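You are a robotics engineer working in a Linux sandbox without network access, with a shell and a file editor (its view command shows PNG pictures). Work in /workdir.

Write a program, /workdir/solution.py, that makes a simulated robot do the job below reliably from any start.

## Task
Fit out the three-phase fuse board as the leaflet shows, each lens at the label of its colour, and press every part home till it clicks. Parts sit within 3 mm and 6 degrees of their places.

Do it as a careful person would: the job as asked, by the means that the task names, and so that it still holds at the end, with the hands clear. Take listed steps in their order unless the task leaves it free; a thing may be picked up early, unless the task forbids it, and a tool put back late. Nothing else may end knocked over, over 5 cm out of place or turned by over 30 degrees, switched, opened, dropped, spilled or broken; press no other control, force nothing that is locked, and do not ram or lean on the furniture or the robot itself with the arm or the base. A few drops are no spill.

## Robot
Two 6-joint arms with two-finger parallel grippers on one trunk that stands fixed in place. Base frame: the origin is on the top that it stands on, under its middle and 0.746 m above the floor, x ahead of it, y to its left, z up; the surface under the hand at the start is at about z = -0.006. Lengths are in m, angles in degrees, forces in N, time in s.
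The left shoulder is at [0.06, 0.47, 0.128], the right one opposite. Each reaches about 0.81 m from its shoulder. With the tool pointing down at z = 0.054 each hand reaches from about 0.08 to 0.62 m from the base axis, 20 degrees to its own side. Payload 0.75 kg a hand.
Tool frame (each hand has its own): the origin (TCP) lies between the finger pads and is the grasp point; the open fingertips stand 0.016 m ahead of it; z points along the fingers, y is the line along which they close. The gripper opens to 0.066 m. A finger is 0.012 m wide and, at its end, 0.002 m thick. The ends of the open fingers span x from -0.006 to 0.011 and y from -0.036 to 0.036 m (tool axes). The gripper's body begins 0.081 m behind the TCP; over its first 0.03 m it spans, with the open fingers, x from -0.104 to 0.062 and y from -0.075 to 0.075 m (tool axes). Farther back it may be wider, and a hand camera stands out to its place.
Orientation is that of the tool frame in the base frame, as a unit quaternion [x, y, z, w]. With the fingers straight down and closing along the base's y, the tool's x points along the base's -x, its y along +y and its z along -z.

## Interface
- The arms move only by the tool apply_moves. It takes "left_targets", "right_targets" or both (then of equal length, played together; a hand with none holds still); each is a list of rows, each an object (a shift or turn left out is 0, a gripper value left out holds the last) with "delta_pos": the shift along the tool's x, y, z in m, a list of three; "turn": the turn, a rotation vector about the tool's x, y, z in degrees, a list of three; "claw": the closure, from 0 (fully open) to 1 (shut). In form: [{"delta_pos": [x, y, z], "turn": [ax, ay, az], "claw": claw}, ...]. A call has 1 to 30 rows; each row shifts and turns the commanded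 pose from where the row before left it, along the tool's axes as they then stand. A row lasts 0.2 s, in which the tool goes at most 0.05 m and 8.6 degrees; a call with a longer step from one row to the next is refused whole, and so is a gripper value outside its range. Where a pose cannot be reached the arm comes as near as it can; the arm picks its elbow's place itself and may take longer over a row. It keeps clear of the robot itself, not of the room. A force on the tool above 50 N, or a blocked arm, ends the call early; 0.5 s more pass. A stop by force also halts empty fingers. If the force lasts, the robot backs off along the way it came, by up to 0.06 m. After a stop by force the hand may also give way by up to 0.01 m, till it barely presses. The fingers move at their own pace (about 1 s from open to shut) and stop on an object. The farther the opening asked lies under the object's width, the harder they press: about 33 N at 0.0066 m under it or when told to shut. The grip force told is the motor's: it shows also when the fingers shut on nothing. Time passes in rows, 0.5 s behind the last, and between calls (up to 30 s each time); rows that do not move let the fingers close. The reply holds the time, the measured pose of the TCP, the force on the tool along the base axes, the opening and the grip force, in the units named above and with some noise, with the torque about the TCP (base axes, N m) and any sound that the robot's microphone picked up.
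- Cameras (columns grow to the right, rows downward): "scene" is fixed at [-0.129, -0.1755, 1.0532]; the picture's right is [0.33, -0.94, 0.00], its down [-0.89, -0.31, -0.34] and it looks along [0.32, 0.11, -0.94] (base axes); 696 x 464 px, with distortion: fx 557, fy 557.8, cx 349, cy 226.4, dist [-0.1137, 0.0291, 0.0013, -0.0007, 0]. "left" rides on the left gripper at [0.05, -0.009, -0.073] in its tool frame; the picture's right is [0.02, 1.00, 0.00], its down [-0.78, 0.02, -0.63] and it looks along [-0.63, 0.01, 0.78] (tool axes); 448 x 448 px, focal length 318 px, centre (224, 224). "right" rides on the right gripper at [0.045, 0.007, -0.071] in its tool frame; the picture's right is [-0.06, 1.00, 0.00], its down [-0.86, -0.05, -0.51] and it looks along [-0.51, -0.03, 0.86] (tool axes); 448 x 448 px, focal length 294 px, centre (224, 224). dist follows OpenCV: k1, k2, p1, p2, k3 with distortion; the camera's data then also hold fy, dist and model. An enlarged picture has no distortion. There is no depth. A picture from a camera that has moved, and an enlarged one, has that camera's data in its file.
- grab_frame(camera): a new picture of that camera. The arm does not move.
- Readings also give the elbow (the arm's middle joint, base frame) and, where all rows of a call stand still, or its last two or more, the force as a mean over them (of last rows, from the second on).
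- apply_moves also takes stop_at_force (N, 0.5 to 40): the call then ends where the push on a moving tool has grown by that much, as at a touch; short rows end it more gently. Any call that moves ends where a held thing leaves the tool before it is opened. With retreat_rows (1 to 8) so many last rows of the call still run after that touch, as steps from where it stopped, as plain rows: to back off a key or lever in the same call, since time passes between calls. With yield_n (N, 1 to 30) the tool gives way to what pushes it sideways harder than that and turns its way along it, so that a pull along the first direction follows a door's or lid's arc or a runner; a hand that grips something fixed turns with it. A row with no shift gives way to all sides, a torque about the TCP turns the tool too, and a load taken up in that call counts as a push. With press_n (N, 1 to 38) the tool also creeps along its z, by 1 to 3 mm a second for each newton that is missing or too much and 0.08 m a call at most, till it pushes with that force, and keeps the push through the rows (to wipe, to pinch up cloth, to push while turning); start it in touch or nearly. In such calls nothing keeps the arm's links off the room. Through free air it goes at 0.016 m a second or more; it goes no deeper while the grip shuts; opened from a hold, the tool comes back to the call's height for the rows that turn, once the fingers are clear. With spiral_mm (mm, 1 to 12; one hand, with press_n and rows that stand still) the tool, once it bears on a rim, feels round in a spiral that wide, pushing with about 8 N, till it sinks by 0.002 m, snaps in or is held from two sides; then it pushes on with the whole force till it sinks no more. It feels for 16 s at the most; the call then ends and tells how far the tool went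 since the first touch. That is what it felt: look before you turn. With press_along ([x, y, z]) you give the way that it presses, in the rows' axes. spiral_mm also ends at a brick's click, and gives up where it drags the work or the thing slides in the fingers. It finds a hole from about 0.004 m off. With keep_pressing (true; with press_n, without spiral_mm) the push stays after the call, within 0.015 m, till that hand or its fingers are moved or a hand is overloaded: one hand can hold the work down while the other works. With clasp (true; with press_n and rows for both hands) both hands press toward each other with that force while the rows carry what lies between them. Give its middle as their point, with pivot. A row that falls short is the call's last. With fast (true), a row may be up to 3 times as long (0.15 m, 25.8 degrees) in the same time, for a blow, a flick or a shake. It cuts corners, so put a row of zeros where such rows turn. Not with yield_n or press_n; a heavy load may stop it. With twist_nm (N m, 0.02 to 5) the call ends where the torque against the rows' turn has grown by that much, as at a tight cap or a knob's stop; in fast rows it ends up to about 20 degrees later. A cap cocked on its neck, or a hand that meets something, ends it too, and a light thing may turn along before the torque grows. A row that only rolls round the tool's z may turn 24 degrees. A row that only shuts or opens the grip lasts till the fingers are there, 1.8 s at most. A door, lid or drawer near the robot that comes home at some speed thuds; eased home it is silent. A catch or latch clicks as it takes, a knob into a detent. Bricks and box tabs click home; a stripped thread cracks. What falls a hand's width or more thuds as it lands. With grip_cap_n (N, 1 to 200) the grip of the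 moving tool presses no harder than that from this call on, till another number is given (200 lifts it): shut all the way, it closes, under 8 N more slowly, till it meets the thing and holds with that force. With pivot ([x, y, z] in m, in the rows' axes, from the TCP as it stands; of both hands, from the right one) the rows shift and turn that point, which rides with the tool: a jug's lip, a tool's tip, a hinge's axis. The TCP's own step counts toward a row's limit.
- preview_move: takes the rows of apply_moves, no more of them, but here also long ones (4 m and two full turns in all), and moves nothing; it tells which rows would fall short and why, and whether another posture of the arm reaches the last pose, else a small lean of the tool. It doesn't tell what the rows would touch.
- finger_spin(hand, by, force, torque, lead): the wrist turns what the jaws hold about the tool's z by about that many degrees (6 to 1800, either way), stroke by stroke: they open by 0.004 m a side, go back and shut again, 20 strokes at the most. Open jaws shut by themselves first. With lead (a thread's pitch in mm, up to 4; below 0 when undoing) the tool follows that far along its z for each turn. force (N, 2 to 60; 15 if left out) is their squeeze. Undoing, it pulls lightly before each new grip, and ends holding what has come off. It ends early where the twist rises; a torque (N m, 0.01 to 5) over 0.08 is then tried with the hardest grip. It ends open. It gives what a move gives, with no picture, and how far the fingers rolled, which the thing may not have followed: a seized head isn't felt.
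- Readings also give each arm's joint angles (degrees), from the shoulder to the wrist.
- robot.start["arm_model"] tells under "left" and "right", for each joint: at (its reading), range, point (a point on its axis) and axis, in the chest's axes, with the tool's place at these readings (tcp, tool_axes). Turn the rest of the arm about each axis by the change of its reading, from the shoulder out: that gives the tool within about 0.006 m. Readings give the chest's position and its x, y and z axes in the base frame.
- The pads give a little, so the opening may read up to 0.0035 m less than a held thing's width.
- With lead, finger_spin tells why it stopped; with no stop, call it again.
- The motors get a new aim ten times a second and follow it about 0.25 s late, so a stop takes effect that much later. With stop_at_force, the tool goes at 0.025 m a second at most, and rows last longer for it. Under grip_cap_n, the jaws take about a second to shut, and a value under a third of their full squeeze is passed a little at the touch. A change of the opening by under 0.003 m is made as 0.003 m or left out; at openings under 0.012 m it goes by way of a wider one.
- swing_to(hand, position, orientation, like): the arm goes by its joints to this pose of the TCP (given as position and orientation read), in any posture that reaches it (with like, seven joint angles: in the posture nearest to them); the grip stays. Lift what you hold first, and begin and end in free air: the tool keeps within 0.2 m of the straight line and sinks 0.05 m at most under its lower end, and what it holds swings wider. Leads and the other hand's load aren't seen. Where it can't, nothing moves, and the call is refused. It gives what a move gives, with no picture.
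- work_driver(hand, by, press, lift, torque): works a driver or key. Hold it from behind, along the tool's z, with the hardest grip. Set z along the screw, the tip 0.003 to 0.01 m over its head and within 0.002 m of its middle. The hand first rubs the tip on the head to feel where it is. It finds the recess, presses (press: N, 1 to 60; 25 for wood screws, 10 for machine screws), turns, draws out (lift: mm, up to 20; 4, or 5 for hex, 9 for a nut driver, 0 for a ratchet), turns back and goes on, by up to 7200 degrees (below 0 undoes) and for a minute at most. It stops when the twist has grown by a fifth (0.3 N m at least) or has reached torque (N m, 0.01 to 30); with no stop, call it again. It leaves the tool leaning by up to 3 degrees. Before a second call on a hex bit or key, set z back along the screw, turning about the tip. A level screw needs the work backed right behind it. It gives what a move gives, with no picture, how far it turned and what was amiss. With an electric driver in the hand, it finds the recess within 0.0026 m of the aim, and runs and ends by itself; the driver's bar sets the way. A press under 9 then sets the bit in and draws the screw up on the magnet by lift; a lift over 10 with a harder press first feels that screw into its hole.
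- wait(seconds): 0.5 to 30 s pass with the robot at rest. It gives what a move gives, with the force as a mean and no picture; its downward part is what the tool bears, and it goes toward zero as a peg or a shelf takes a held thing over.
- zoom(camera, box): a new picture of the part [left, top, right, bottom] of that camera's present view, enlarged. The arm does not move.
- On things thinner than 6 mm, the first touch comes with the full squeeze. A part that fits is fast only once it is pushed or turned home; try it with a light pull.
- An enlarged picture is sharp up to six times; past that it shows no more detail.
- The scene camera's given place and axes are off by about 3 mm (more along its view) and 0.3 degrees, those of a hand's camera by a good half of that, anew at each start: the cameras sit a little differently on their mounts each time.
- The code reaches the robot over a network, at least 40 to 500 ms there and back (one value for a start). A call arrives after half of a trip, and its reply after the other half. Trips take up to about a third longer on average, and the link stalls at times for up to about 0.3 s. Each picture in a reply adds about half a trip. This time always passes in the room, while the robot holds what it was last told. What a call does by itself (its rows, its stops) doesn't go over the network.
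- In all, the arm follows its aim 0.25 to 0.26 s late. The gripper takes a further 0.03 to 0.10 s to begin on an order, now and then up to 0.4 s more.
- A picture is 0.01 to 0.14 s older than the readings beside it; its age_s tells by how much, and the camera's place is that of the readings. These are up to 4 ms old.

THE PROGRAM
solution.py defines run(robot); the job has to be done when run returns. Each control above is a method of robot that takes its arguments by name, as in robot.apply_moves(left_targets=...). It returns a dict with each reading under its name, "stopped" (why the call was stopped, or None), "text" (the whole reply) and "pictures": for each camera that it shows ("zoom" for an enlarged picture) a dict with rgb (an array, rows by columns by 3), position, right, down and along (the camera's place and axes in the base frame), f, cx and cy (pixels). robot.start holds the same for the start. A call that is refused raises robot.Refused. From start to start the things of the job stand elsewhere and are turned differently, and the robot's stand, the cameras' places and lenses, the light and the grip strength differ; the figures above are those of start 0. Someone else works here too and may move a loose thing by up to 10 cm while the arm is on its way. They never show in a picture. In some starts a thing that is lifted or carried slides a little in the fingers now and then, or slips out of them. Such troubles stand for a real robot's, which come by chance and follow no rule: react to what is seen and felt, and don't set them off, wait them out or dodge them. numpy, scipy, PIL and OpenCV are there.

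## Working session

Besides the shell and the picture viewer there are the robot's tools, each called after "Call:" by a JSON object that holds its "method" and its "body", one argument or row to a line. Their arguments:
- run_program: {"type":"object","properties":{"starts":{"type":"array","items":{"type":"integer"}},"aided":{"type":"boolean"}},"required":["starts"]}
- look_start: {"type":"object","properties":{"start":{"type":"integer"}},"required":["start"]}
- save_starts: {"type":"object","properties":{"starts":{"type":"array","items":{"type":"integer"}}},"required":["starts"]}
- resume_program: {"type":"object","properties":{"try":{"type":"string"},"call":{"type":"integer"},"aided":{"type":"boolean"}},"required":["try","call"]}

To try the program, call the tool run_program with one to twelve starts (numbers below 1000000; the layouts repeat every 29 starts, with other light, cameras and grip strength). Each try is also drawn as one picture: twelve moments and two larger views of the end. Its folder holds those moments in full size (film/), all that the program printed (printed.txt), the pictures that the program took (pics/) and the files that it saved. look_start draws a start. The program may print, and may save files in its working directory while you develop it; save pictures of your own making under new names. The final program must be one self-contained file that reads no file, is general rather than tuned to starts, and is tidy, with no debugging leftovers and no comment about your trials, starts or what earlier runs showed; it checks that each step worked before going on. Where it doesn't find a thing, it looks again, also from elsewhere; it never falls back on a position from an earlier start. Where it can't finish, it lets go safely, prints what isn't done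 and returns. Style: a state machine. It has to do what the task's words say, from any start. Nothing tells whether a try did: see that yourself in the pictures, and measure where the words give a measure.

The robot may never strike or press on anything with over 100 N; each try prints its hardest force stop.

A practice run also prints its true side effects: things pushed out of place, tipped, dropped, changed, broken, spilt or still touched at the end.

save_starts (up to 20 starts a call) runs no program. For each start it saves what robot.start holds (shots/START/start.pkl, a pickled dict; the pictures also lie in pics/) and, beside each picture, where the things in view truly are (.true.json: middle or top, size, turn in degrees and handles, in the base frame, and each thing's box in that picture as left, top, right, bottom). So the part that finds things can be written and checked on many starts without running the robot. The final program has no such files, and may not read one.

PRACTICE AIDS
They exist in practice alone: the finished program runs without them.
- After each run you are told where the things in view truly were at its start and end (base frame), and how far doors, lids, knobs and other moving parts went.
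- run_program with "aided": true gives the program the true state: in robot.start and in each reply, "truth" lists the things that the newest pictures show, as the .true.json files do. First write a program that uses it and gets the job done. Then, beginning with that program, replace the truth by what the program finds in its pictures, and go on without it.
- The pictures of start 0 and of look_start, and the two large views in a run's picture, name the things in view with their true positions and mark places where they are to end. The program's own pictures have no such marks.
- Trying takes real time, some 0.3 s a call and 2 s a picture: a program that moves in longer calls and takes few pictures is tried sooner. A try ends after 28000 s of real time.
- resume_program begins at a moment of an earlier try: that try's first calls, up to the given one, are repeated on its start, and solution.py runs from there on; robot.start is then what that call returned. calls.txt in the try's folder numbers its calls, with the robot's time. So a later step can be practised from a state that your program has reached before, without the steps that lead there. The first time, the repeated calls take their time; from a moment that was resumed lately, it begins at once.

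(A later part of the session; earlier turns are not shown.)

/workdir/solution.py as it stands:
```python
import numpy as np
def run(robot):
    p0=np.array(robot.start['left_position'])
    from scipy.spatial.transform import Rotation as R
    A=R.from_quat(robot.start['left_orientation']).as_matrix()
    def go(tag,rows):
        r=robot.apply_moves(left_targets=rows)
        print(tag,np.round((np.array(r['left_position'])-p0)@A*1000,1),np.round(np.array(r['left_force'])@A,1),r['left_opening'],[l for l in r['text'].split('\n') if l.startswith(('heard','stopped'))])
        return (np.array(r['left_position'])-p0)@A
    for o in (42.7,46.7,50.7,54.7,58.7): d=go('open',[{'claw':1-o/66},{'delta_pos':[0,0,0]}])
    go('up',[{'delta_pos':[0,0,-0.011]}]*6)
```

View /workdir/tmp/m.png

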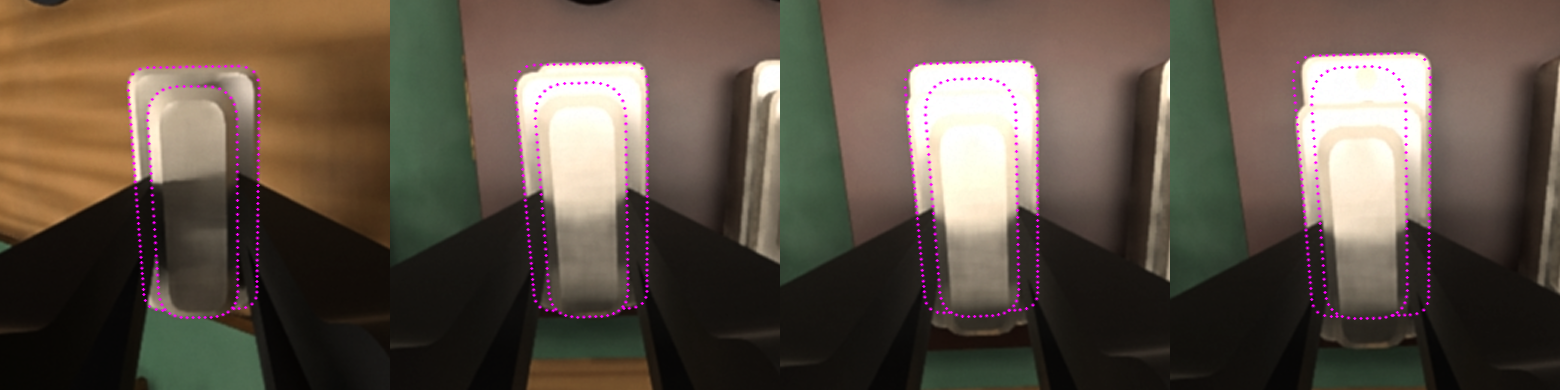

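```bash
cd /workdir && sed -n '/^class Outline/,$p' src/d_view.py; grep -n "def free" -A8 src/d_view.py; grep -n "def silhouette" -A14 src/d_view.py
```

```text
class Outline:
    """The samples of a shape's outline that a picture shows."""

    def __init__(self, shape, T, view, covered):
        self.view = view
        index, behind = shape.outline(apply(inv(T), view.T[:3, 3]))
        world = apply(T, shape.point[index])
        pixels = view.project(world)
        keep = view.free(pixels, covered) & ((world - view.T[:3, 3]) @ view.T[:3, 2] > 0.01)
        index, behind, world, self.pixels = index[keep], behind[keep], world[keep], pixels[keep]
        self.count, self.share, self.points = len(index), len(index) / max(len(keep), 1), shape.point[index]
        self.along = view.project(world + shape.tangent[index] @ T[:3, :3].T) - self.pixels
        out = view.project(world + 1e-5 * shape.outward[index] @ T[:3, :3].T) - self.pixels
        across = unit(self.along[:, ::-1] * [1, -1])
        self.across = across * np.where(np.sum(across * out, 1) < 0, -1, 1)[:, None]
        material = shape.material[index]
        faint = behind == material
        self.length = np.minimum(norm(self.along), 12) * np.where(faint & (shape.owner[index] >= 0), 0.3, 1)
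        self.dark = ((material == HOLE) | (material == BRASS) & (behind == WHITE)) & ~faint
        self.pale = np.isin(material, (WHITE, STEEL)) & ~faint


class Edges(Outline):
    """The edges that a picture has near a shape's outline, up to reach pixels across it."""

    def __init__(self, shape, T, view, covered, reach):
        super().__init__(shape, T, view, covered)
        if not self.count:
            return
        steps = np.arange(-int(reach) - 3, int(reach) + 4)
        line = self.pixels[:, None] + steps[None, :, None] * self.across[:, None]
        aside = (unit(self.along) * np.clip(norm(self.along) / 3, 1, 3)[:, None])[:, None]
        profile = sum(sample(view.rgb, line + k * aside) for k in (-1, 0, 1)) / 3
        change = profile[:, 2:] - profile[:, :-2]
        lighter = change.mean(2)
        step = np.sqrt(lighter ** 2 + 2 * np.sum((change - lighter[..., None]) ** 2, 2))
        before, peak, after = step[:, :-2], step[:, 1:-1], step[:, 2:]
        self.offset = steps[2:-2] + np.clip(
            0.5 * (after - before) / np.maximum(2 * peak - before - after, 1e-6), -0.5, 0.5)
        contrast = peak / (profile[:, 2:-2].mean(2) + 40)
        strength = np.where((peak >= before) & (peak > after), np.clip((contrast - 0.025) / 0.12, 0, 1), 0)
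        strength *= np.sqrt(peak / np.maximum(cv2.dilate(peak, np.ones((1, 7), np.uint8)), 1e-6))
        paler = profile[:, 3:-1].min(2) > profile[:, 1:-3].min(2)
        wrong = np.where(paler, self.pale[:, None], self.dark[:, None])
        self.strength = strength * np.where(wrong, 0.4, 1)

    def match(self, T, spread):
        """For each sample: the way to its likeliest edge in pixels, and how much that counts."""
        moved = np.sum((self.view.project(apply(T, self.points)) - self.pixels) * self.across, 1)
        miss = self.offset - moved[:, None]
        likely = self.strength / (1 + (miss / spread) ** 2) ** 2
        best = np.arange(self.count), likely.argmax(1)
        return miss[best], likely[best]

    def slopes(self, T):
        """How the samples move across their edges as the shape shifts and turns."""
        world = apply(T, self.points)
        axes = self.view.T[:3, :3]
        local = (world - self.view.T[:3, 3]) @ axes
        depth = local[:, 2:]
        pull = np.c_[self.across, -np.sum(self.across * local[:, :2] / depth, 1)] * self.view.f / depth @ axes.T
        return np.c_[pull, np.cross(world - T[:3, 3], pull)]


class Fit:
    """A shape's pose as refined on the edges in some pictures.

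    T is the pose, information what the pictures tell of it, support the share of the outline
    that lies on edges and seen the outline's length in pixels.
    """

    def __init__(self, shape, T, views, prior, reaches=(10, 5, 3), covered=None, expected=None):
        expected = T if expected is None else expected
        covered = covered or [view.covered for view in views]
        self.support, self.seen, self.information = 0.0, 0.0, np.zeros((6, 6))
        for reach in reaches:
            found = [Edges(shape, T, view, mask, reach) for view, mask in zip(views, covered)]
            found = [edges for edges in found if edges.count]
            for spread in np.geomspace(reach, max(reach / 2.5, 1.0), 4):
                self.information, pull = np.zeros((6, 6)), prior @ difference(expected, T)
                for edges in found:
                    miss, likely = edges.match(T, spread)
                    slopes = edges.slopes(T)
                    weighted = slopes.T * (likely * edges.length / (6 * spread ** 2))
                    self.information += weighted @ slopes
                    pull += weighted @ miss
                T = nudged(T, np.linalg.solve(self.information + prior, pull))
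        self.T = T
        self.seen = sum(edges.length.sum() for edges in found)
        self.share = max((edges.share for edges in found), default=0)
        if found:
            self.support = sum(edges.length @ np.minimum(1, 2 * edges.match(T, 2.0)[1]) for edges in found) / self.seen


BEARINGS = 16


def edge_maps(rgb, k):
    """For each bearing, where the picture (made k times as large) gets darker that way."""
    rgb = np.sqrt(cv2.resize(rgb, None, fx=k, fy=k, interpolation=cv2.INTER_AREA) + 10)
    gx, gy = (cv2.Sobel(rgb, cv2.CV_32F, *order, scale=0.125) for order in ((1, 0), (0, 1)))
    strongest = (gx ** 2 + gy ** 2).argmax(2)[..., None]
    pale = rgb.min(2)
    gx, gy = (np.take_along_axis(g, strongest, 2)[..., 0] for g in (gx, gy))
    sense = np.where(gx * cv2.Sobel(pale, cv2.CV_32F, 1, 0) + gy * cv2.Sobel(pale, cv2.CV_32F, 0, 1) > 0, -1, 1)
    size = np.hypot(gx, gy) + 1e-6
    crest = (size / cv2.dilate(size, np.ones((3, 3), np.uint8))) ** 2
    weight = np.clip((size - 0.06) / 0.25, 0, 1) * crest
    maps = []
    for a in np.arange(BEARINGS) * 2 * np.pi / BEARINGS:
        match = (weight * np.maximum(sense * (gx * np.cos(a) + gy * np.sin(a)) / size, 0) ** 6).astype(np.float32)
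        maps.append(cv2.blur(grown(match, 1), (3, 3)))
    return np.array(maps)


def bearing(across):
    return np.round(np.arctan2(across[..., 1], across[..., 0]) * BEARINGS / 2 / np.pi).astype(int) % BEARINGS


def coarse_poses(shape, T, view, covered, shift_px, turn_deg, zoom=0.0, count=3):
    """Poses near T, shifted, turned and scaled in the picture, at which the outline meets most edges."""
    edges = Edges(shape, T, view, covered, 0)
    if edges.count < 10:
        return [T]
    k = min(1.0, 16 / shift_px)
    maps = edge_maps(view.rgb, k)
    maps = np.maximum(maps, np.roll(maps, BEARINGS // 2, 0))
    reach, pad = int(shift_px * k), 80
    windows = np.lib.stride_tricks.sliding_window_view(
        np.pad(maps, ((0, 0), (pad, pad), (pad, pad))), (2 * reach + 1,) * 2, (1, 2))
    middle = edges.pixels.mean(0)
    arms = (edges.pixels - middle) @ [1, 1j]
    step = 3 / (k * np.abs(arms).max())
    turns, sizes = (step * np.arange(-n, n + 1) for n in np.round(np.array([np.radians(turn_deg), zoom]) / step))
    found = []
    for a, size in itertools.product(turns, np.exp(sizes)):
        spots = (arms * size * np.exp(1j * a) + middle @ [1, 1j] + 0.5 + 0.5j) * k + (pad - reach) * (1 + 1j)
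        score = np.tensordot(edges.length, windows[bearing(edges.across), spots.imag.astype(int), spots.real.astype(int)], 1)
        v, u = np.unravel_index(score.argmax(), score.shape)
        found.append((score[v, u], a, size, (u - reach) / k, (v - reach) / k))
    eye, ray = view.T[:3, 3], view.rays(middle)
    distance = norm(apply(T, edges.points) - eye).mean()
    return [pose(aligning(ray, view.rays(middle + (u, v))) @ rot(np.degrees(a) * ray), eye)
            @ shift(ray * distance * (1 / size - 1) - eye) @ T for _, a, size, u, v in sorted(found)[::-1][:count]]
49:    def free(self, pixels, covered):
50-        """Which pixels lie in the picture and are not covered."""
51-        inside = np.all((pixels > 2) & (pixels < self.size - 3), -1)
52-        u, v = np.clip(np.round(pixels), 0, self.size - 1).astype(int).T
53-        return inside & (covered[v, u] == 0)
54-
55-
56-def grown(mask, pixels):
57-    size = 2 * int(round(abs(pixels))) + 1
35:    def silhouette(self, shape, T, grow=0, only=None):
36-        """Mask of a shape, or only of its solids of one material, grown by some pixels."""
37-        mask = np.zeros_like(self.covered)
38-        for corners, material in zip(shape.corners, shape.materials):
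39-            points = apply(T, corners)
40-            depth = (points - self.T[:3, 3]) @ self.T[:3, 2] - 0.01
41-            ahead, behind = depth > 0, depth <= 0
42-            if ahead.any() and only in (None, material):
43-                part = (depth[ahead, None] / (depth[ahead, None] - depth[behind]))[..., None]
44-                cuts = points[ahead, None] * (1 - part) + points[behind] * part
45-                pixels = np.round(self.project(np.vstack([points[ahead], *cuts])) * 4).astype(np.int32)
46-                cv2.fillConvexPoly(mask, cv2.convexHull(pixels), 1, shift=2)
47-        return grown(mask, grow)
48-
49-    def free(self, pixels, covered):
```

```bash
cd /workdir && cat build.sh && wc -l src/*.py exp/debug.py && cat src/k_job.py
```

```text
cd /workdir
if [ "$1" = final ]; then cat src/*.py | grep -v '#D$' > solution.py; else cat src/*.py exp/debug.py $1 > solution.py; fi
python3 -m py_compile solution.py && wc -l solution.py
    95 src/a_geom.py
   103 src/b_shape.py
   105 src/c_models.py
   211 src/d_view.py
    77 src/e_kin.py
   208 src/f_arm.py
    97 src/g_terrain.py
   124 src/h_parts.py
   163 src/i_bench.py
   244 src/j_routes.py
   626 src/k_job.py
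    52 exp/debug.py
  2105 total


# ---------------------------------------------------------------- the job

ORDER = ("base", "lamp", "carrier", "lens")
LAID_OUT = {"base": 1, "carrier": 1, "lamp": -1, "lens": -1}  # the side of the board on which each kind is racked
NAMES = {"base": "fuse base", "lamp": "lamp body", "carrier": "fuse carrier", "lens": "lens"}
CARRIES = {"base": "carrier", "lamp": "lens"}
NO_LOAD = np.zeros((0, 3))
# The distances (m) and the slants, ahead and outward, at which an arm looks at the board to learn its own errors.
BOARD_VIEWS = ((0.32, 0.4, 0), (0.2, 0.1, -0.7), (0.2, -0.2, 0), (0.34, 0, -0.2), (0.26, 0.3, -0.3), (0.3, 0, 0))
# Where a part feels for its seat, in mm away from the hand's camera and across.
FEELING = ((-0.3, 0), (-1.7, 0), (1.2, 0), (-0.3, -1.3), (-0.3, 1.3), (-3, 0), (2.6, 0), (-1.5, -1.5), (1, 1.5))
# Ever wider searches for a part in the fingers: the score that spares the search, the share of the missing score
# that a find must gain, and the turns (degrees) and shifts (mm) that are tried.
SLIPS = ((0, 0), (-5, 0), (5, 0), (0, 5), (0, -4))
SLIDES = ((0.95, 0, (0,), ((0, 0), (1.6, 1.3), (-1.6, -1.3))), (0.85, 0.55, range(-24, 25, 12), SLIPS),
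          (0.65, 0.55, (-60, -40, 40, 60), SLIPS))


class Mishap(Exception):
    """A step has not gone as it should."""


class Job:
    """The state machine: each state is a method that does one step, checks it and returns the next state.

    part is the part being worked on, column the column that it goes to, arm the arm that has it
    and hold the tool's pose in the part's frame.
    """

    def __init__(self, robot):
        self.robot = robot
        self.arms = [Arm(robot, "left"), Arm(robot, "right")]
        self.bench = self.routes = self.part = self.arm = self.attempt = None
        self.holding = False
        self.label_votes = np.zeros((3, 3))
        self.mishaps = self.looks = self.picks = 0

    def run(self):
        state = self.locate
        while state:
            note('STATE', state.__name__)  #D
            try:
                state = state()
            except (Mishap, self.robot.Refused, ValueError, IndexError, cv2.error) as trouble:
                note(traceback.format_exc()) if not isinstance(trouble, Mishap) else 0  #D
                print(f"{state.__name__}: {trouble}")
                self.mishaps += 1
                state = self.recover if self.mishaps < 28 else self.abandon if self.mishaps < 31 else None
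        self.report()

    # ------------------------------------------------------------ moving

    def travel(self, arm, goal, opening=None, alone=True):
        """Takes an arm over everything to these joint readings, after parking the other one."""
        for other in self.arms:
            if alone and other is not arm and np.abs(other.q - other.home).max() > 5:
                self.travel(other, other.home, alone=False)
        carrying = self.holding and arm is self.arm
        load = apply(inv(self.hold), self.routes.shape.hull) if carrying else NO_LOAD
        terrain = Terrain(self.bench.table[2, 3], self.bench.things + self.bench.clutter(self.part if self.holding else None))
        if not arm.glide(clear_path(arm, goal, terrain, load), opening=opening, rest=2):
            raise Mishap(f"the {arm.side} arm was stopped on its way")
        if not arm.aim_known:
            arm.swing(goal)

    def reach(self, arm, T, **options):
        """Travels to a pose of the tool."""
        q, room = arm.joints(T)
        self.attempt = arm, T
        if room < -3:
            raise Mishap(f"a pose is out of the {arm.side} arm's reach")
        self.travel(arm, q, **options)

    def move(self, arm, T, **options):
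        """Goes straight to a pose of the tool."""
        self.attempt = arm, T
        if not arm.line(T, **options):
            raise Mishap(f"the {arm.side} arm was stopped")

    def feel_to(self, arm, T):
        """Goes to a pose of the tool in short steps; returns whether it got there without meeting anything."""
        steps = int(norm(difference(T, arm.T)[:3]) / 0.008) + 1
        for each in between(arm.T, T, np.arange(1, steps + 1) / steps):
            self.move(arm, each, pace=0.004)
            note('feel', (inv(each) @ arm.T)[:3, 3] / MM, arm.force)  #D
            if norm(difference(each, arm.T)[:3]) > 0.006 or norm(arm.force) > 27:
                return False
        return True

    def let_go(self, arm, width):
        """Opens the fingers and draws the hand back."""
        arm.send(opening=width + CLEARANCE, rest=2)
        self.holding = False
        self.move(arm, arm.T @ shift(-STANDOFF * Z), rest=1)

    # ------------------------------------------------------------ measuring

    def fit_board(self, view, starts, shift_px, turn_deg, prior):
        """The best fit of the board near any of these poses."""
        board = self.bench.board
        poses = [T for start in starts for T in coarse_poses(board, start, view, view.covered, shift_px, turn_deg, 0.05)]
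        return max((Fit(board, T, [view], prior, (12, 6, 3)) for T in poses), key=lambda fit: fit.support)

    def read_labels(self, view, board):
        """Adds what a picture tells of the labels' colours."""
        for column, y in enumerate(COLUMNS):
            patch = np.array(list(itertools.product(LABEL_ROW + np.arange(-4, 5), y + np.arange(-18, 19), [0])))
            pixels = view.project(apply(board, patch * self.bench.scale * MM))
            if view.free(pixels, view.covered).all():
                self.label_votes[column] += np.percentile(colourfulness(tints(sample(view.rgb, pixels[None])[0])), 70, axis=0)

    def label_colours(self):
        return max(itertools.permutations(range(3)), key=lambda colours: self.label_votes[range(3), colours].sum())

    def refit(self, view, T, reach, turn_deg, prior):
        """The best sighting of the part within reach mm of the pose T."""
        shape = self.routes.shape
        size = view.magnification(apply(T, shape.middle))
        turn_deg = 0 if self.part.kind in ROUND and T[2, 2] ** 2 > 0.95 else turn_deg
        poses = [T] + coarse_poses(shape, T, view, view.covered, reach * size, turn_deg, 0.07)
        return max((Sighting(self.part.kind, shape, each, view, prior) for each in poses), key=lambda each: each.evidence)

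    def check_grip(self):
        if self.arm.opening < 0.008:
            raise Mishap(f"the {NAMES[self.part.kind]} is not in the fingers")

    def measure_hold(self):
        """Finds how the part sits in the fingers; returns the picture, with the part as covered.

        It can have shifted along the pads, turned about the line on which they close and rocked a little on their tips.
        """
        self.check_grip()
        arm, shape, kind = self.arm, self.routes.shape, self.part.kind
        view = arm.look()
        pads, axes = arm.T @ shift(PAD), np.kron(np.eye(2), arm.T[:3, :3])
        slide = shift(-PAD) @ inv(self.hold) @ self.planned_hold @ shift(PAD)

        def sighting(spread, pitch=0, x=0, z=0):
            further = pose(rot((rotvec(slide)[1] + pitch) * Y), slide[:3, 3] * [1, 0, 1] + [x * MM, 0, z * MM])
            T = pads @ further @ shift(-PAD) @ inv(self.planned_hold)
            rocking = [3, 1.5 * spread, 2] if kind in ROUND else [5, 2.5 * spread, 1]
            prior = certainty(np.array([spread, 0.35, spread]) * MM, rocking)
            at_pads = axes.T @ lever(pads[:3, 3] - T[:3, 3])
            return Sighting(kind, shape, T, view, at_pads.T @ prior @ at_pads)

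        best = sighting(2.5 if self.hold is self.planned_hold else 0.6)
        for enough, gain, pitches, shifts in SLIDES:
            if best.score < enough:
                slid = max((sighting(2.5, pitch, x, z) for pitch in pitches for x, z in shifts), key=lambda each: each.score)
                best = slid if slid.score > best.score + max(0.03, gain * (1 - best.score)) else best
        note('hold', best.score, (shift(-PAD) @ inv(arm.T) @ best.T @ self.planned_hold @ shift(PAD))[:3, 3] / MM, rotvec(inv(arm.T) @ best.T @ self.planned_hold), (arm.opening - self.width) / MM); self.dbg = [(shape, best.T)]  #D
        if best.score < 0.55:
            show(view, self.dbg, 'badhold')  #D
            raise Mishap(f"the {NAMES[kind]} cannot be made out in the fingers")
        if self.hold is self.planned_hold: show(view, self.dbg, 'hold')  #D
        self.hold, self.part.T = inv(best.T) @ arm.T, best.T
        view.covered |= view.silhouette(shape, best.T, 5)
        return view

    def measure_board(self, view, near):
        """Finds the board as this arm sees it from here; near: it was just measured from close by."""
        if near:
            fit = Fit(self.bench.board, self.board, [view], certainty(0.001, 0.3), (6, 3))
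        else:
            fit = self.fit_board(view, [self.bench.T], 25, 3, certainty(0.004, 0.8))
        note('board', fit.support, fit.seen, (fit.T - self.bench.T)[:3, 3] / MM, rotvec(inv(self.bench.T) @ fit.T)); show(view, [(self.bench.board, fit.T)] + self.dbg, 'board')  #D
        if fit.support < 0.5 or fit.seen < 150:
            raise Mishap("the board cannot be made out")
        self.board = fit.T

    def seated(self, view, kind, column):
        """From 0 to 1: how well a picture of the measured board shows the right part in that seat."""
        seat = self.board @ self.bench.seat(kind, column)
        sighting = Sighting(kind, Shape(*showing(kind), self.bench.scale), seat, view, certainty(0.001, 1))
        in_place = norm((inv(seat) @ sighting.T)[:2, 3]) < 0.004
        return sighting.score * (in_place and sighting.colour in (None, self.label_colours()[column]))

    def seat(self, height=0.0):
        """The part's pose at that height over its seat."""
        return self.board @ self.place @ shift(height * Z)

    def height(self):
        """How high the held part stands over its seat."""
        return (inv(self.seat()) @ self.arm.T @ inv(self.hold))[2, 3]

    # ------------------------------------------------------------ states: finding things

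    def locate(self):
        """Finds the board from above."""
        for arm in self.arms:
            arm.swing(arm.home)
            if not arm.find_fingertips():
                arm.swing(arm.home + [-30 * np.sign(arm.kin.shoulder[1]), 0, 0, 0, 0, 40])
                arm.find_fingertips()
        middle, scale = shift([0.34, 0, 0.049]), 0.96
        self.bench = Bench(self.arms, Calibration(self.arms, shift(-0.04 * X) @ middle, scale))
        for y, arm in itertools.product((0, -0.12, 0.12), self.arms):
            self.travel(arm, viewpoint(arm, middle[:3, 3] + y * Y, 0.36, self.bench.fixed)[0])
            view = arm.look()
            starts = [shift((y + aside) * Y) @ middle for aside in np.arange(-0.2, 0.21, 0.1)]
            fit = self.fit_board(view, starts, 50, 15, certainty(0.02, 4))
            note('find', fit.support); show(view, [(self.bench.board, fit.T)], 'find')  #D
            if fit.support > 0.82:
                calibration = Calibration(self.arms, pose(fit.T[:3, :3], [*fit.T[:2, 3], middle[2, 3]]), scale)
                if calibration.learn(view, fit, scale):
                    self.bench = Bench(self.arms, calibration)
                    return self.calibrate
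        print("The board was not found.")
        return self.finish

    def calibrate(self):
        """Looks at the board from several sides with each arm, to learn the arms' errors and the labels' colours."""
        bench = self.bench
        for arm in self.arms:
            side, good = np.sign(arm.kin.shoulder[1]), 0
            for distance, x, y in BOARD_VIEWS:
                target = bench.T[:3, 3] + 0.02 * side * Y
                self.travel(arm, viewpoint(arm, target, distance, bench.fixed, np.array([x, y * side, -1]))[0])
                view = arm.look()
                fit = self.fit_board(view, [bench.T], *((40, 5) if good else (64, 12)), certainty(0.02, 4))
                if fit.support > 0.83 and bench.calibration.learn(view, fit, bench.scale):
                    self.read_labels(view, fit.T)
                    bench.rebuild()
                    good += 1
                else: show(view, [(bench.board, fit.T)], 'badcal')  #D
                note('cal', arm.side, fit.support, good, bench.calibration.surprise, bench.T[:3, 3] / MM, bench.scale * 100, arm.errors[:6])  #D
                if good == 3:
                    break
        note('labels', self.label_colours(), self.label_votes.ravel())  #D
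        return self.survey

    def survey(self):
        """Looks at the racks on either side of the board and at the leaflet's ends behind them."""
        for arm in self.arms[::-1]:
            side = int(np.sign(arm.kin.shoulder[1]))
            focus = apply(self.bench.T, np.array([0.13, 0.24 * side, -0.04]))
            self.travel(arm, viewpoint(arm, focus, 0.33, self.bench.fixed)[0])
            view = arm.look()
            self.bench.find_leaflet(view, side)
            self.bench.scan(view, focus)
        while len(self.bench.parts) < 12 and self.looks < 10:
            self.search([kind for kind in ORDER if sum(part.kind == kind for part in self.bench.parts) < 3])
        self.looks = 0
        compare(self)  #D
        return self.choose

    def search(self, kinds=None):
        """Looks where a missing part most likely lies."""
        self.looks += 1
        focus = self.bench.likeliest([LAID_OUT[kind] for kind in kinds or [self.routes.kind]])
        way = rot(137 * self.looks * Z) @ [min(0.03 * self.looks, 0.3), 0, -1]
        views = [viewpoint(arm, focus, 0.33, self.bench.fixed, way) for arm in self.arms]
        index = np.argmin([cost + 25 * norm(focus - arm.kin.shoulder) for arm, (_, cost) in zip(self.arms, views)])
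        note('search', focus, index, views[index][1])  #D
        self.travel(self.arms[index], views[index][0], WIDEST)
        self.bench.scan(self.arms[index].look(), focus)
        return self.choose

    def choose(self):
        """Picks the next part, its column and how to take it."""
        bench = self.bench
        vacant = [(kind, column) for kind in ORDER for column in range(3) if (kind, column) not in bench.fitted]
        if self.looks > 20 or self.picks > 60 or self.mishaps > 20:
            return self.finish
        if self.latched() < len(bench.fitted) or not vacant:
            return self.inspect
        kind = vacant[0][0]
        columns = [column for each, column in vacant if each == kind]
        if self.routes is None or self.routes.kind != kind:
< truncated lines 289-355 >
...t and shuts them; returns whether they hold it as planned."""
        self.move(arm, T @ shift(-0.032 * Z), opening=width + CLEARANCE, learn=True)
        self.move(arm, T @ shift(-0.02 * Z), learn=True)
        note('pre', (inv(T) @ arm.T)[:3, 3] / MM)  #D
        if not self.feel_to(arm, T):
            note('blocked', (inv(T) @ arm.T)[:3, 3] / MM, arm.force)  #D
            return False
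        note('at', (inv(T) @ arm.T)[:3, 3] / MM, rotvec(inv(T) @ arm.T), arm.force)  #D
        arm.send(opening=0, rest=2)
        note('closed', arm.opening / MM, width / MM)  #D
        return -0.004 < arm.opening - width < 0.002

    def grasp(self):
        """Takes the part and lifts it."""
        arm = self.arm
        if not self.close_on(arm, shift(-self.sunk * Z) @ self.part.T @ self.hold, self.width):
            arm.failures.append(arm.T)
            self.let_go(arm, max(self.width, arm.opening))
            self.bench.forget(self.part)
            return self.search
        self.holding, self.planned_hold, self.looks, self.tries = True, self.hold, 0, 0
        self.move(arm, shift(STANDOFF * Z) @ arm.T, rest=1)
        return self.route

    def route(self):
        """Decides by how the part is held whether it goes to its seat, to the table or to the other hand."""
        self.measure_hold()
        fit, put, give = self.routes.next_steps(self.part, self.column, self.arm, self.hold, self.width)
        note('route', fit[0], put[0], give[0])  #D
        self.place, self.placement, self.meeting = self.bench.seat(self.part.kind, self.column) @ fit[1], put[1:], give[1:]
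        costs = {self.align: fit[0] + 1000 * (self.tries >= 3), self.set_down: put[0], self.hand_over: give[0],
                 self.put_away: 2000}
        if FORCE_AWAY.pop(self.part.kind, 0): return self.put_away  #D
        return min(costs, key=costs.get)

    def set_down(self):
        """Puts the part on the table, to take it anew."""
        arm, (release, rest) = self.arm, self.placement
        note('set down', release[:3, 3], angle(release[:3, 2], Z), lean(release @ self.hold))  #D
        self.reach(arm, shift(0.03 * Z) @ release @ self.hold)
        self.check_grip()
        self.move(arm, shift(0.012 * Z) @ release @ self.hold, learn=True)
        self.move(arm, shift(-0.005 * Z) @ release @ self.hold, pace=0.005)
        note('down', (arm.T - release @ self.hold)[:3, 3] / MM, arm.force)  #D
        self.part.T = rest
        self.let_go(arm, self.width)
        return self.choose

    def put_away(self):
        """Lowers the part onto free ground, however it sits in the fingers, and lets it go."""
        arm, T = self.arm, self.routes.best_drop(self.part, self.arm)
        note('put away', T[:3, 3] / MM)  #D
        self.reach(arm, shift(0.07 * Z) @ T)
        self.feel_to(arm, T)
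        self.part.T = arm.T @ shift(PAD)
        self.bench.forget(self.part)
        self.move(arm, arm.T)
        self.let_go(arm, arm.opening)
        return self.search

    def hand_over(self):
        """Holds the part out and takes it with the other hand."""
        giver, taker, (meeting, hold, width) = self.arm, self.routes.other(self.arm), self.meeting
        note('meet', desc(self.hold), desc(hold), giver.joints(meeting @ self.hold), taker.joints(meeting @ hold))  #D
        self.reach(giver, meeting @ self.hold)
        self.measure_hold()
        self.reach(taker, self.part.T @ hold @ shift(-STANDOFF * Z), opening=WIDEST, alone=False)
        view = taker.look()
        view.covered |= view.silhouette(finger_shape(giver.opening), giver.T)
        sighting = self.refit(view, self.part.T, 20, 6, certainty(0.01, 3))
        note('refit', sighting.score, sighting.evidence, sighting.share, (sighting.T - self.part.T)[:3, 3] / MM); show(view, [(self.routes.shape, sighting.T), (finger_shape(giver.opening), giver.T)], 'meet')  #D
        if sighting.score < 0.55 or not self.close_on(taker, sighting.T @ hold, width):
            raise Mishap("the other hand could not take the part")
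        width, self.arm, self.width = self.width, taker, width
        self.hold = self.planned_hold = hold
        giver.send(opening=width + CLEARANCE, rest=2)
        self.move(giver, giver.T @ shift(-STANDOFF * Z))
        self.travel(giver, giver.home, alone=False)
        return self.route

    # ------------------------------------------------------------ states: fitting

    def align(self):
        """Brings the part just over its seat, by pictures that show both."""
        arm, hull = self.arm, self.routes.shape.hull
        self.entry = ENTRY[self.part.kind] * self.bench.scale * MM
        self.tries += 1
        self.board = self.bench.T
        self.reach(arm, self.seat(max(self.entry + 0.02, 0.04)) @ self.hold)
        note('hover', arm.side, arm.q, 'lean', lean(arm.T))  #D
        self.measure_board(self.measure_hold(), near=False)
        foot = hull[hull[:, 2] < hull[:, 2].min() + MM]
        for _ in range(4):
            self.move(arm, self.seat(self.entry + 0.011) @ self.hold, learn=True)
            self.move(arm, self.seat(self.entry + 0.008) @ self.hold, learn=True)
            self.move(arm, self.seat(self.entry + 0.006) @ self.hold, learn=True)
            _r = inv(self.seat()) @ arm.T @ inv(self.hold)  #D
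            self.measure_board(self.measure_hold(), near=True)
            miss = norm((apply(inv(self.seat()) @ self.part.T, foot) - foot)[:, :2]).max()
            note('miss', miss / MM, 'kin', _r[:3, 3] / MM, 'seen', (inv(self.seat()) @ self.part.T)[:3, 3] / MM, rotvec(inv(self.seat()) @ self.part.T))  #D
            if miss < 2 * MM:
                return self.insert
        raise Mishap(f"the {NAMES[self.part.kind]} does not come over its seat")

    def insert(self):
        """Lowers the part into its seat, feeling for it a little to the sides if need be, and presses it home."""
        arm = self.arm
        ahead = unit(np.cross(arm.T[:3, 1], Z))
        for along, across in FEELING[:3 + 2 * self.tries]:
            aside = shift((along * ahead + across * np.cross(Z, ahead)) * MM)
            for height in (0.004, 0.002):
                self.move(arm, aside @ self.seat(self.entry + height) @ self.hold, learn=True)
            note('peck', along, across, (inv(aside @ self.seat()) @ arm.T @ inv(self.hold))[:3, 3] / MM, self.entry / MM)  #D
            if self.push(aside, 33, rim=self.entry - 0.003, snug=0.012):
                self.let_go(arm, 0.047 if self.part.kind in ROUND else self.width)  # wide, lest a tip catch under the rim
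                self.tries = 0
                return self.verify
            self.move(arm, self.seat(self.entry + 0.009) @ self.hold, learn=True)
            self.move(arm, self.seat(self.entry + 0.006) @ self.hold, learn=True)
            self.measure_board(self.measure_hold(), near=True)
        raise Mishap(f"the {NAMES[self.part.kind]} does not enter its seat")

    def latched(self):
        return sum(arm.latched for arm in self.arms)

    def push(self, aside, hardest, rim=np.inf, snug=np.inf):
        """Goes down in small steps, pressing harder where the part resists, until it clicks or the force is the hardest.

        Returns False if the part stops above the height rim, jams above the height snug or strays from its seat.
        """
        arm, latched, force, stuck = self.arm, self.latched(), 0, False
        for _ in range(25):
            before = self.height()
            if before < rim - 0.002:
                aside = shift((arm.T @ inv(self.hold) - self.seat(before))[:3, 3] * [0.7, 0.7, 0])
            step = 0.0015 if stuck else 0.003 if before > rim else np.clip(before + 0.001, 0.003, 0.007)
            strain = arm.strain(-force * Z, self.seat()[:3, 3])
            if not arm.line(aside @ self.seat(before - step) @ self.hold, strain=strain):
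                return self.height() < rim
            note('push', force, arm.force, (inv(self.seat()) @ arm.T @ inv(self.hold))[:3, 3] / MM, rotvec(inv(self.seat()) @ arm.T @ inv(self.hold)))  #D
            stuck = before - self.height() < 0.0012
            if self.latched() > latched or norm(arm.force) > 43 or force >= hardest:
                break
            if norm((arm.T @ inv(self.hold) - self.seat())[:2, 3]) > 0.008:
                return False
            if self.height() > rim:
                if stuck and force >= 8:
                    return False
                force += 4 * stuck
            elif self.height() > snug:
                if stuck and step > 0.003:
                    return False
                stuck, force = False, 0
            elif stuck or self.height() < 0.002:
                force = min(force + np.clip(0.5 * (45 - norm(arm.force)), 2, 11), hardest)
        overrun = max(before - step - self.height(), 0)
        ease = arm.joints(shift(-overrun * Z) @ arm.T)[0] - arm.q - strain * max(1 - 6 / max(force, 1), 0)
        arm.send([arm.aim + ease / 2, arm.aim + ease])
        return True

    def verify(self):
        """Checks in a picture that the part sits in its seat, and that it has clicked and stayed fast."""
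        bench, part = self.bench, self.part
        part.T = self.seat()
        view = self.arm.look()
        fingers, view.covered = view.covered, view.covered | view.silhouette(Shape(*showing(part.kind), bench.scale), part.T, 8)
        self.dbg = [(self.routes.shape, self.seat())]  #D
        self.measure_board(view, near=False)
        view.covered = fingers
        clicked = self.latched() > len(bench.fitted)
        note('verify', part.kind, clicked, self.seated(view, part.kind, self.column))  #D
        if self.seated(view, part.kind, self.column) > (0.3 if clicked else 0.55):
            if clicked:
                bench.parts.remove(part)
                bench.fitted.append((part.kind, self.column))
                bench.rebuild()
                return self.choose
            if self.tries < 2:
                return self.press
        bench.forget(part)
        return self.search

    def press_on(self, kind, column):
        """Presses on a part in its seat from above, with the fingertips."""
        self.arm, self.hold, opening = best_press(self.bench, self.arms, kind, column)
        arm, self.place, self.board = self.arm, self.bench.seat(kind, column), self.bench.T
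        self.reach(arm, self.seat(0.04) @ self.hold, opening=WIDEST)
        view = arm.look()
        view.covered |= view.silhouette(self.bench.shapes[kind], self.seat(), 15)
        self.measure_board(view, near=False)
        self.move(arm, self.seat(0.025) @ self.hold, opening=opening, learn=True, rest=3)
        self.move(arm, self.seat(0.014) @ self.hold, learn=True)
        self.move(arm, self.seat(0.011) @ self.hold, learn=True)
        self.push(np.eye(4), 55)
        self.move(arm, self.seat(0.04) @ self.hold)
        arm.send(opening=WIDEST, rest=2)

    def press(self):
        """Presses home a part that sits in its seat but is not fast."""
        self.tries += 1
        self.press_on(self.part.kind, self.column)
        return self.verify

    def uppermost(self):
        """The fitted parts that carry no other, the latest first."""
        fitted = self.bench.fitted
        return [(kind, column) for kind, column in fitted[::-1] if (CARRIES.get(kind), column) not in fitted]

    def inspect(self):
        """Looks over the whole board, at the end or after a part was heard to pop loose."""
        bench = self.bench
        arm = min(self.arms, key=lambda each: norm(each.T[:3, 3] - bench.T[:3, 3]))
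        gone = self.uppermost()
        for y in sorted(COLUMNS, key=abs):
            self.travel(arm, viewpoint(arm, apply(bench.T, y * MM * Y), 0.3, bench.fixed)[0], WIDEST)
            view = arm.look()
            self.dbg = []  #D
            self.measure_board(view, near=False)
            note('inspect', np.array([self.seated(view, *seat) for seat in self.uppermost()]) * 0.999)  #D
            gone = [seat for seat in gone if self.seated(view, *seat) < 0.25]
            if not gone:
                break
        popped = self.latched() < len(bench.fitted)
        bench.fitted = [seat for seat in bench.fitted if seat not in gone]
        bench.rebuild()
        if popped and gone:
            bench.suspect(bench.T[:3, 3], 0.15, 2)
            return self.choose
        return self.secure if popped else self.finish

    def secure(self):
        """Presses on the fitted parts in turn, until the one that came loose has clicked again."""
        self.mishaps += 5
        for kind, column in self.uppermost():
            if self.latched() < len(self.bench.fitted):
                self.press_on(kind, column)
        return self.choose

    # ------------------------------------------------------------ states: trouble and the end

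    def recover(self):
        """Gets the hands into free air after a mishap and takes stock."""
        if self.routes is None:
            for arm in self.arms:
                arm.line(shift(0.04 * Z) @ arm.T)
            return self.locate if self.mishaps < 4 else None
        if self.attempt:
            self.attempt[0].failures.append(self.attempt[1])
        if self.holding and self.arm.opening < 0.008:
            self.holding, self.part.T = False, self.arm.T @ inv(self.hold)
            self.bench.forget(self.part)
        for arm in sorted(self.arms, key=lambda each: each is self.arm):
            if np.abs(arm.q - arm.home).max() < 5:
                continue
            if not (self.holding and arm is self.arm):
                arm.send(opening=arm.opening + CLEARANCE, rest=2)
                arm.line(arm.T @ shift(-0.03 * Z))
            if arm.T[2, 3] < 0.15:
                arm.follow([arm.q - [0, raised, 0, 0, 0, 0] for raised in (1.5, 3, 4.5)])
            arm.swing(arm.q)
        if not self.holding:
            return self.choose
        self.tries += 1
        return self.route if self.tries < 5 and self.mishaps <= 20 else self.put_away

    def abandon(self):
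        """Lowers a part that is still held onto what is under it, and lets it go."""
        if self.holding:
            arm = self.arm
            points = np.vstack([apply(inv(self.hold), self.routes.shape.hull), finger_points(arm.opening), HAND_POINTS])
            arm.line(shift(self.bench.fixed.depth(apply(arm.T, points)) * Z) @ arm.T)
            self.let_go(arm, self.width)
        return self.finish

    def finish(self):
        """Parks both hands clear of the board."""
        for arm in self.arms:
            self.travel(arm, arm.home, WIDEST, alone=False)

    def report(self):
        fitted = self.bench.fitted if self.bench else []
        missing = [f"{NAMES[kind]} {column + 1}" for kind in ORDER for column in range(3) if (kind, column) not in fitted]
        print("Not fitted (counted from the left): " + ", ".join(missing) if missing else "All twelve parts have clicked home.")


def run(robot):
    robot = Spy(robot)  #D
    Job(robot).run()
    robot.close()  #D
```

```bash
cd /workdir && cat exp/debug.py
```

```text
import pickle, time, traceback
FORCE_NUDGE={}; FORCE_AWAY={}
np.set_printoptions(precision=2,suppress=True,linewidth=200)
KIND={'porcelain fuse base':'base','panel lamp body':'lamp','porcelain fuse carrier':'carrier','lamp lens':'lens'}
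NP=[0]; LOG=open('log.txt','w'); SPY=[None]
def fmt(x):
    if isinstance(x,(float,np.floating)): return f'{x:.2f}'.rstrip('0').rstrip('.') if abs(x)<10 else f'{x:.1f}'
    if isinstance(x,np.ndarray):
        if x.ndim==0: return fmt(float(x))
        m=np.abs(x).max(); return '['+' '.join(f'{v:.{3 if m<0.7 and len(x)==3 and x[0]>0.05 and abs(x[2])<0.3 and False else 2 if m<1 else 1 if m<50 else 0}f}' for v in x.ravel())+']'
    if isinstance(x,tuple): return '('+' '.join(map(fmt,x))+')'
    return str(x)
def note(*a):
    s=SPY[0]; LOG.write((f'{s.n} t{s.clock:.0f} ' if a[0]=='STATE' else '  ')+' '.join(map(fmt,a))+'\n'); LOG.flush()
_print=print
def print(*a): note('PRINT',*a); _print(*a)
def desc(G):
    c=apply(G,PAD)/MM; ax='xyz'[np.abs(G[:3,1]).argmax()]
    return f"{ax}({c[0]:.0f},{c[2]:.0f})p{angle(G[:3,2],-Z):.0f}"
def show(view,items,tag='',extra=None):
    im=np.ascontiguousarray(np.clip(view.rgb,0,255).astype(np.uint8)[...,::-1])
    if extra is not None: im[...,1]=np.maximum(im[...,1],(extra*255).astype(np.uint8))
    for shape,T in items:
        idx,_=shape.outline(apply(inv(T),view.T[:3,3]))
        W=apply(T,shape.point[idx]); W=W[(W-view.T[:3,3])@view.T[:3,2]>0.01]
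        for u,v in view.project(W):
            if abs(u)<5000 and abs(v)<5000: cv2.circle(im,(int(u*8),int(v*8)),5,(255,0,255),-1,cv2.LINE_AA,3)
    cv2.imwrite(f'v{SPY[0].n:04d}_{tag}.jpg',im)
    SPY[0].views.append(dict(n=SPY[0].n,pic=SPY[0].pics,tag=tag,T=view.T,items=[T for _,T in items],tool=view.arm.T,opening=view.arm.opening,cal=SPY[0].job.bench.calibration.state,fitted=list(SPY[0].job.bench.fitted),leaflet=dict(SPY[0].job.bench.leaflet)))
def compare(job):
    s=SPY[0]
    for p in job.bench.parts:
        m=job.bench.middle(p); t=min([t for t in s.seen if t['name'] in KIND],key=lambda t:norm(m-t['centre']),default=None)
        note('part',p.kind,p.colour,m/MM,angle(p.T[:3,2],Z),p.score,*((KIND[t['name']],t['tilt'],(m-t['centre'])/MM) if t else ()))
_init=Job.__init__
def _init2(self,robot): FORCE_AWAY[ORDER[int(robot.start['pictures']['left']['rgb'].sum())%4]]=1; robot.job=self; self.dbg=[]; _init(self,robot)
Job.__init__=_init2
class Spy:
    def __init__(s,r): s.r=r; s.start=r.start; s.Refused=r.Refused; s.n=0; s.pics=0; s.seen=list(r.start.get('truth') or []); s.log=[]; s.views=[]; s.clock=0; SPY[0]=s; s.t0=time.time()
    def close(s):
        pickle.dump(dict(log=s.log,views=s.views,start=s.start),open('log.pkl','wb')); note('END',s.clock,'cpu',time.process_time(),'real',time.time()-s.t0,'pics',s.pics); _print(' '*3000)
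    def __getattr__(s,name):
        def call(**kw):
            s.n+=1; r=getattr(s.r,name)(**kw); s.clock=r.get('clock',s.clock); s.pics+=bool(r.get('pictures'))
            s.seen=list(r.get('truth') or [])+s.seen[:400] if r.get('pictures') else s.seen
            s.log.append((name,kw,{k:v for k,v in r.items() if k!='pictures'}))
            x=[l for l in r['text'].split('\n') if not l.startswith(('left_','right_','chest','clock','left joints','right joints','taken','stops so far')) and 'times; it has' not in l]
            if x and not r.get('pictures'): note('[',s.n,name,str(x)[:260])
            return r
        return call
```

```bash
cd /workdir && sed -n 280,362p src/k_job.py
```

```text
        picks = {pair: pick for pair, pick in picks.items() if np.isfinite(pick[0])}
        if not picks:
            for part in parts:
                bench.forget(part)
            return self.search
        pairings = [list(zip(order, columns)) for order in itertools.permutations(parts + [None] * 2, len(columns))]
        pairing = min(pairings, key=lambda pairs: sum(picks[pair][0] if pair in picks else 1000 for pair in pairs))
        self.part, self.column = min(
            (pair for pair in pairing if pair in picks),
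            key=lambda pair: (pair[0] is not self.part, max(picks[pair][0], 25), LAID_OUT[kind] * COLUMNS[pair[1]]))
        _, self.arm, spin, self.hold, self.width = picks[self.part, self.column]
        self.part.T = self.part.T @ spin
        note('choose', kind, self.column, _, self.arm.side, bench.middle(self.part), 'tilt', angle(self.part.T[:3, 2], Z), desc(self.hold), 'lean', lean(self.part.T @ self.hold))  #D
        return self.approach

    # ------------------------------------------------------------ states: taking and carrying

    def nudge(self):
        """Pushes a part that no hold reaches a little way along the table, with shut fingers."""
        cost, arm, start, end = self.routes.best_nudge(self.part, self.column)
        note('nudge', cost, arm.side, self.bench.middle(self.part) / MM, start[:3, 3] / MM, end[:3, 3] / MM, lean(start))  #D
        if np.isfinite(cost):
            self.reach(arm, shift(STANDOFF * Z) @ start, opening=0)
            self.move(arm, shift(0.03 * Z) @ start, learn=True)
            for T in (start, end, shift(STANDOFF * Z) @ between(end, start, [0.2])[0]):
                self.move(arm, T, pace=0.007)
                note('nudged', (arm.T - T)[:3, 3] / MM, arm.force)  #D
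        self.bench.forget(self.part)
        return self.search

    def approach(self):
        """Brings the open hand before the part and checks from close by what it is and how it lies.

        sunk is how much lower than reckoned the ground under the part looks from here.
        """
        arm, part = self.arm, self.part
        self.picks += 1
        self.reach(arm, part.T @ self.hold @ shift(-STANDOFF * Z), opening=WIDEST)
        view = arm.look()
        sighting = self.refit(view, part.T, 16, 12, certainty(0.01, 3 if part.kind in ROUND else 8))
        self.sunk = max(self.bench.fixed.depth(apply(sighting.T, self.routes.shape.hull), -6), 0)
        change = difference(shift(self.sunk * Z) @ sighting.T, part.T)
        note('refit', sighting.score, sighting.evidence, sighting.share, change[:3] / MM, np.degrees(change[3:]), self.sunk / MM); show(view, [(self.routes.shape, sighting.T)], 'refit')  #D
        part.score = sighting.score
        in_doubt = sighting.score < 0.93 or part.kind == "lens"  # a lens has the same outline either way up
        rival = self.bench.recognise(view, self.bench.middle(part)) if in_doubt else None
        if rival and rival.score > np.clip(sighting.score + 0.05, 0.9, 0.95) and rival.evidence > sighting.evidence + 15:
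            self.bench.forget(part)
            self.bench.add(rival)
            return self.choose
        if sighting.score < 0.66 or sighting.share < 0.5 or sighting.colour != part.colour:
            self.bench.forget(part)
            return self.search
        part.T = shift(self.sunk * Z) @ sighting.T
        as_planned = norm(change[:3]) < 0.002 and norm(change[3:]) < np.radians(3)
        return self.grasp if as_planned or self.routes.still_good(part, arm, self.hold, self.width) else self.choose

    def close_on(self, arm, T, width):
        """Moves the open fingers round the part and shuts them; returns whether they hold it as planned."""
        self.move(arm, T @ shift(-0.032 * Z), opening=width + CLEARANCE, learn=True)
        self.move(arm, T @ shift(-0.02 * Z), learn=True)
        note('pre', (inv(T) @ arm.T)[:3, 3] / MM)  #D
        if not self.feel_to(arm, T):
            note('blocked', (inv(T) @ arm.T)[:3, 3] / MM, arm.force)  #D
            return False
        note('at', (inv(T) @ arm.T)[:3, 3] / MM, rotvec(inv(T) @ arm.T), arm.force)  #D
        arm.send(opening=0, rest=2)
        note('closed', arm.opening / MM, width / MM)  #D
        return -0.004 < arm.opening - width < 0.002

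    def grasp(self):
        """Takes the part and lifts it."""
        arm = self.arm
        if not self.close_on(arm, shift(-self.sunk * Z) @ self.part.T @ self.hold, self.width):
            arm.failures.append(arm.T)
            self.let_go(arm, max(self.width, arm.opening))
            self.bench.forget(self.part)
            return self.search
        self.holding, self.planned_hold, self.looks, self.tries = True, self.hold, 0, 0
        self.move(arm, shift(STANDOFF * Z) @ arm.T, rest=1)
        return self.route

    def route(self):
```

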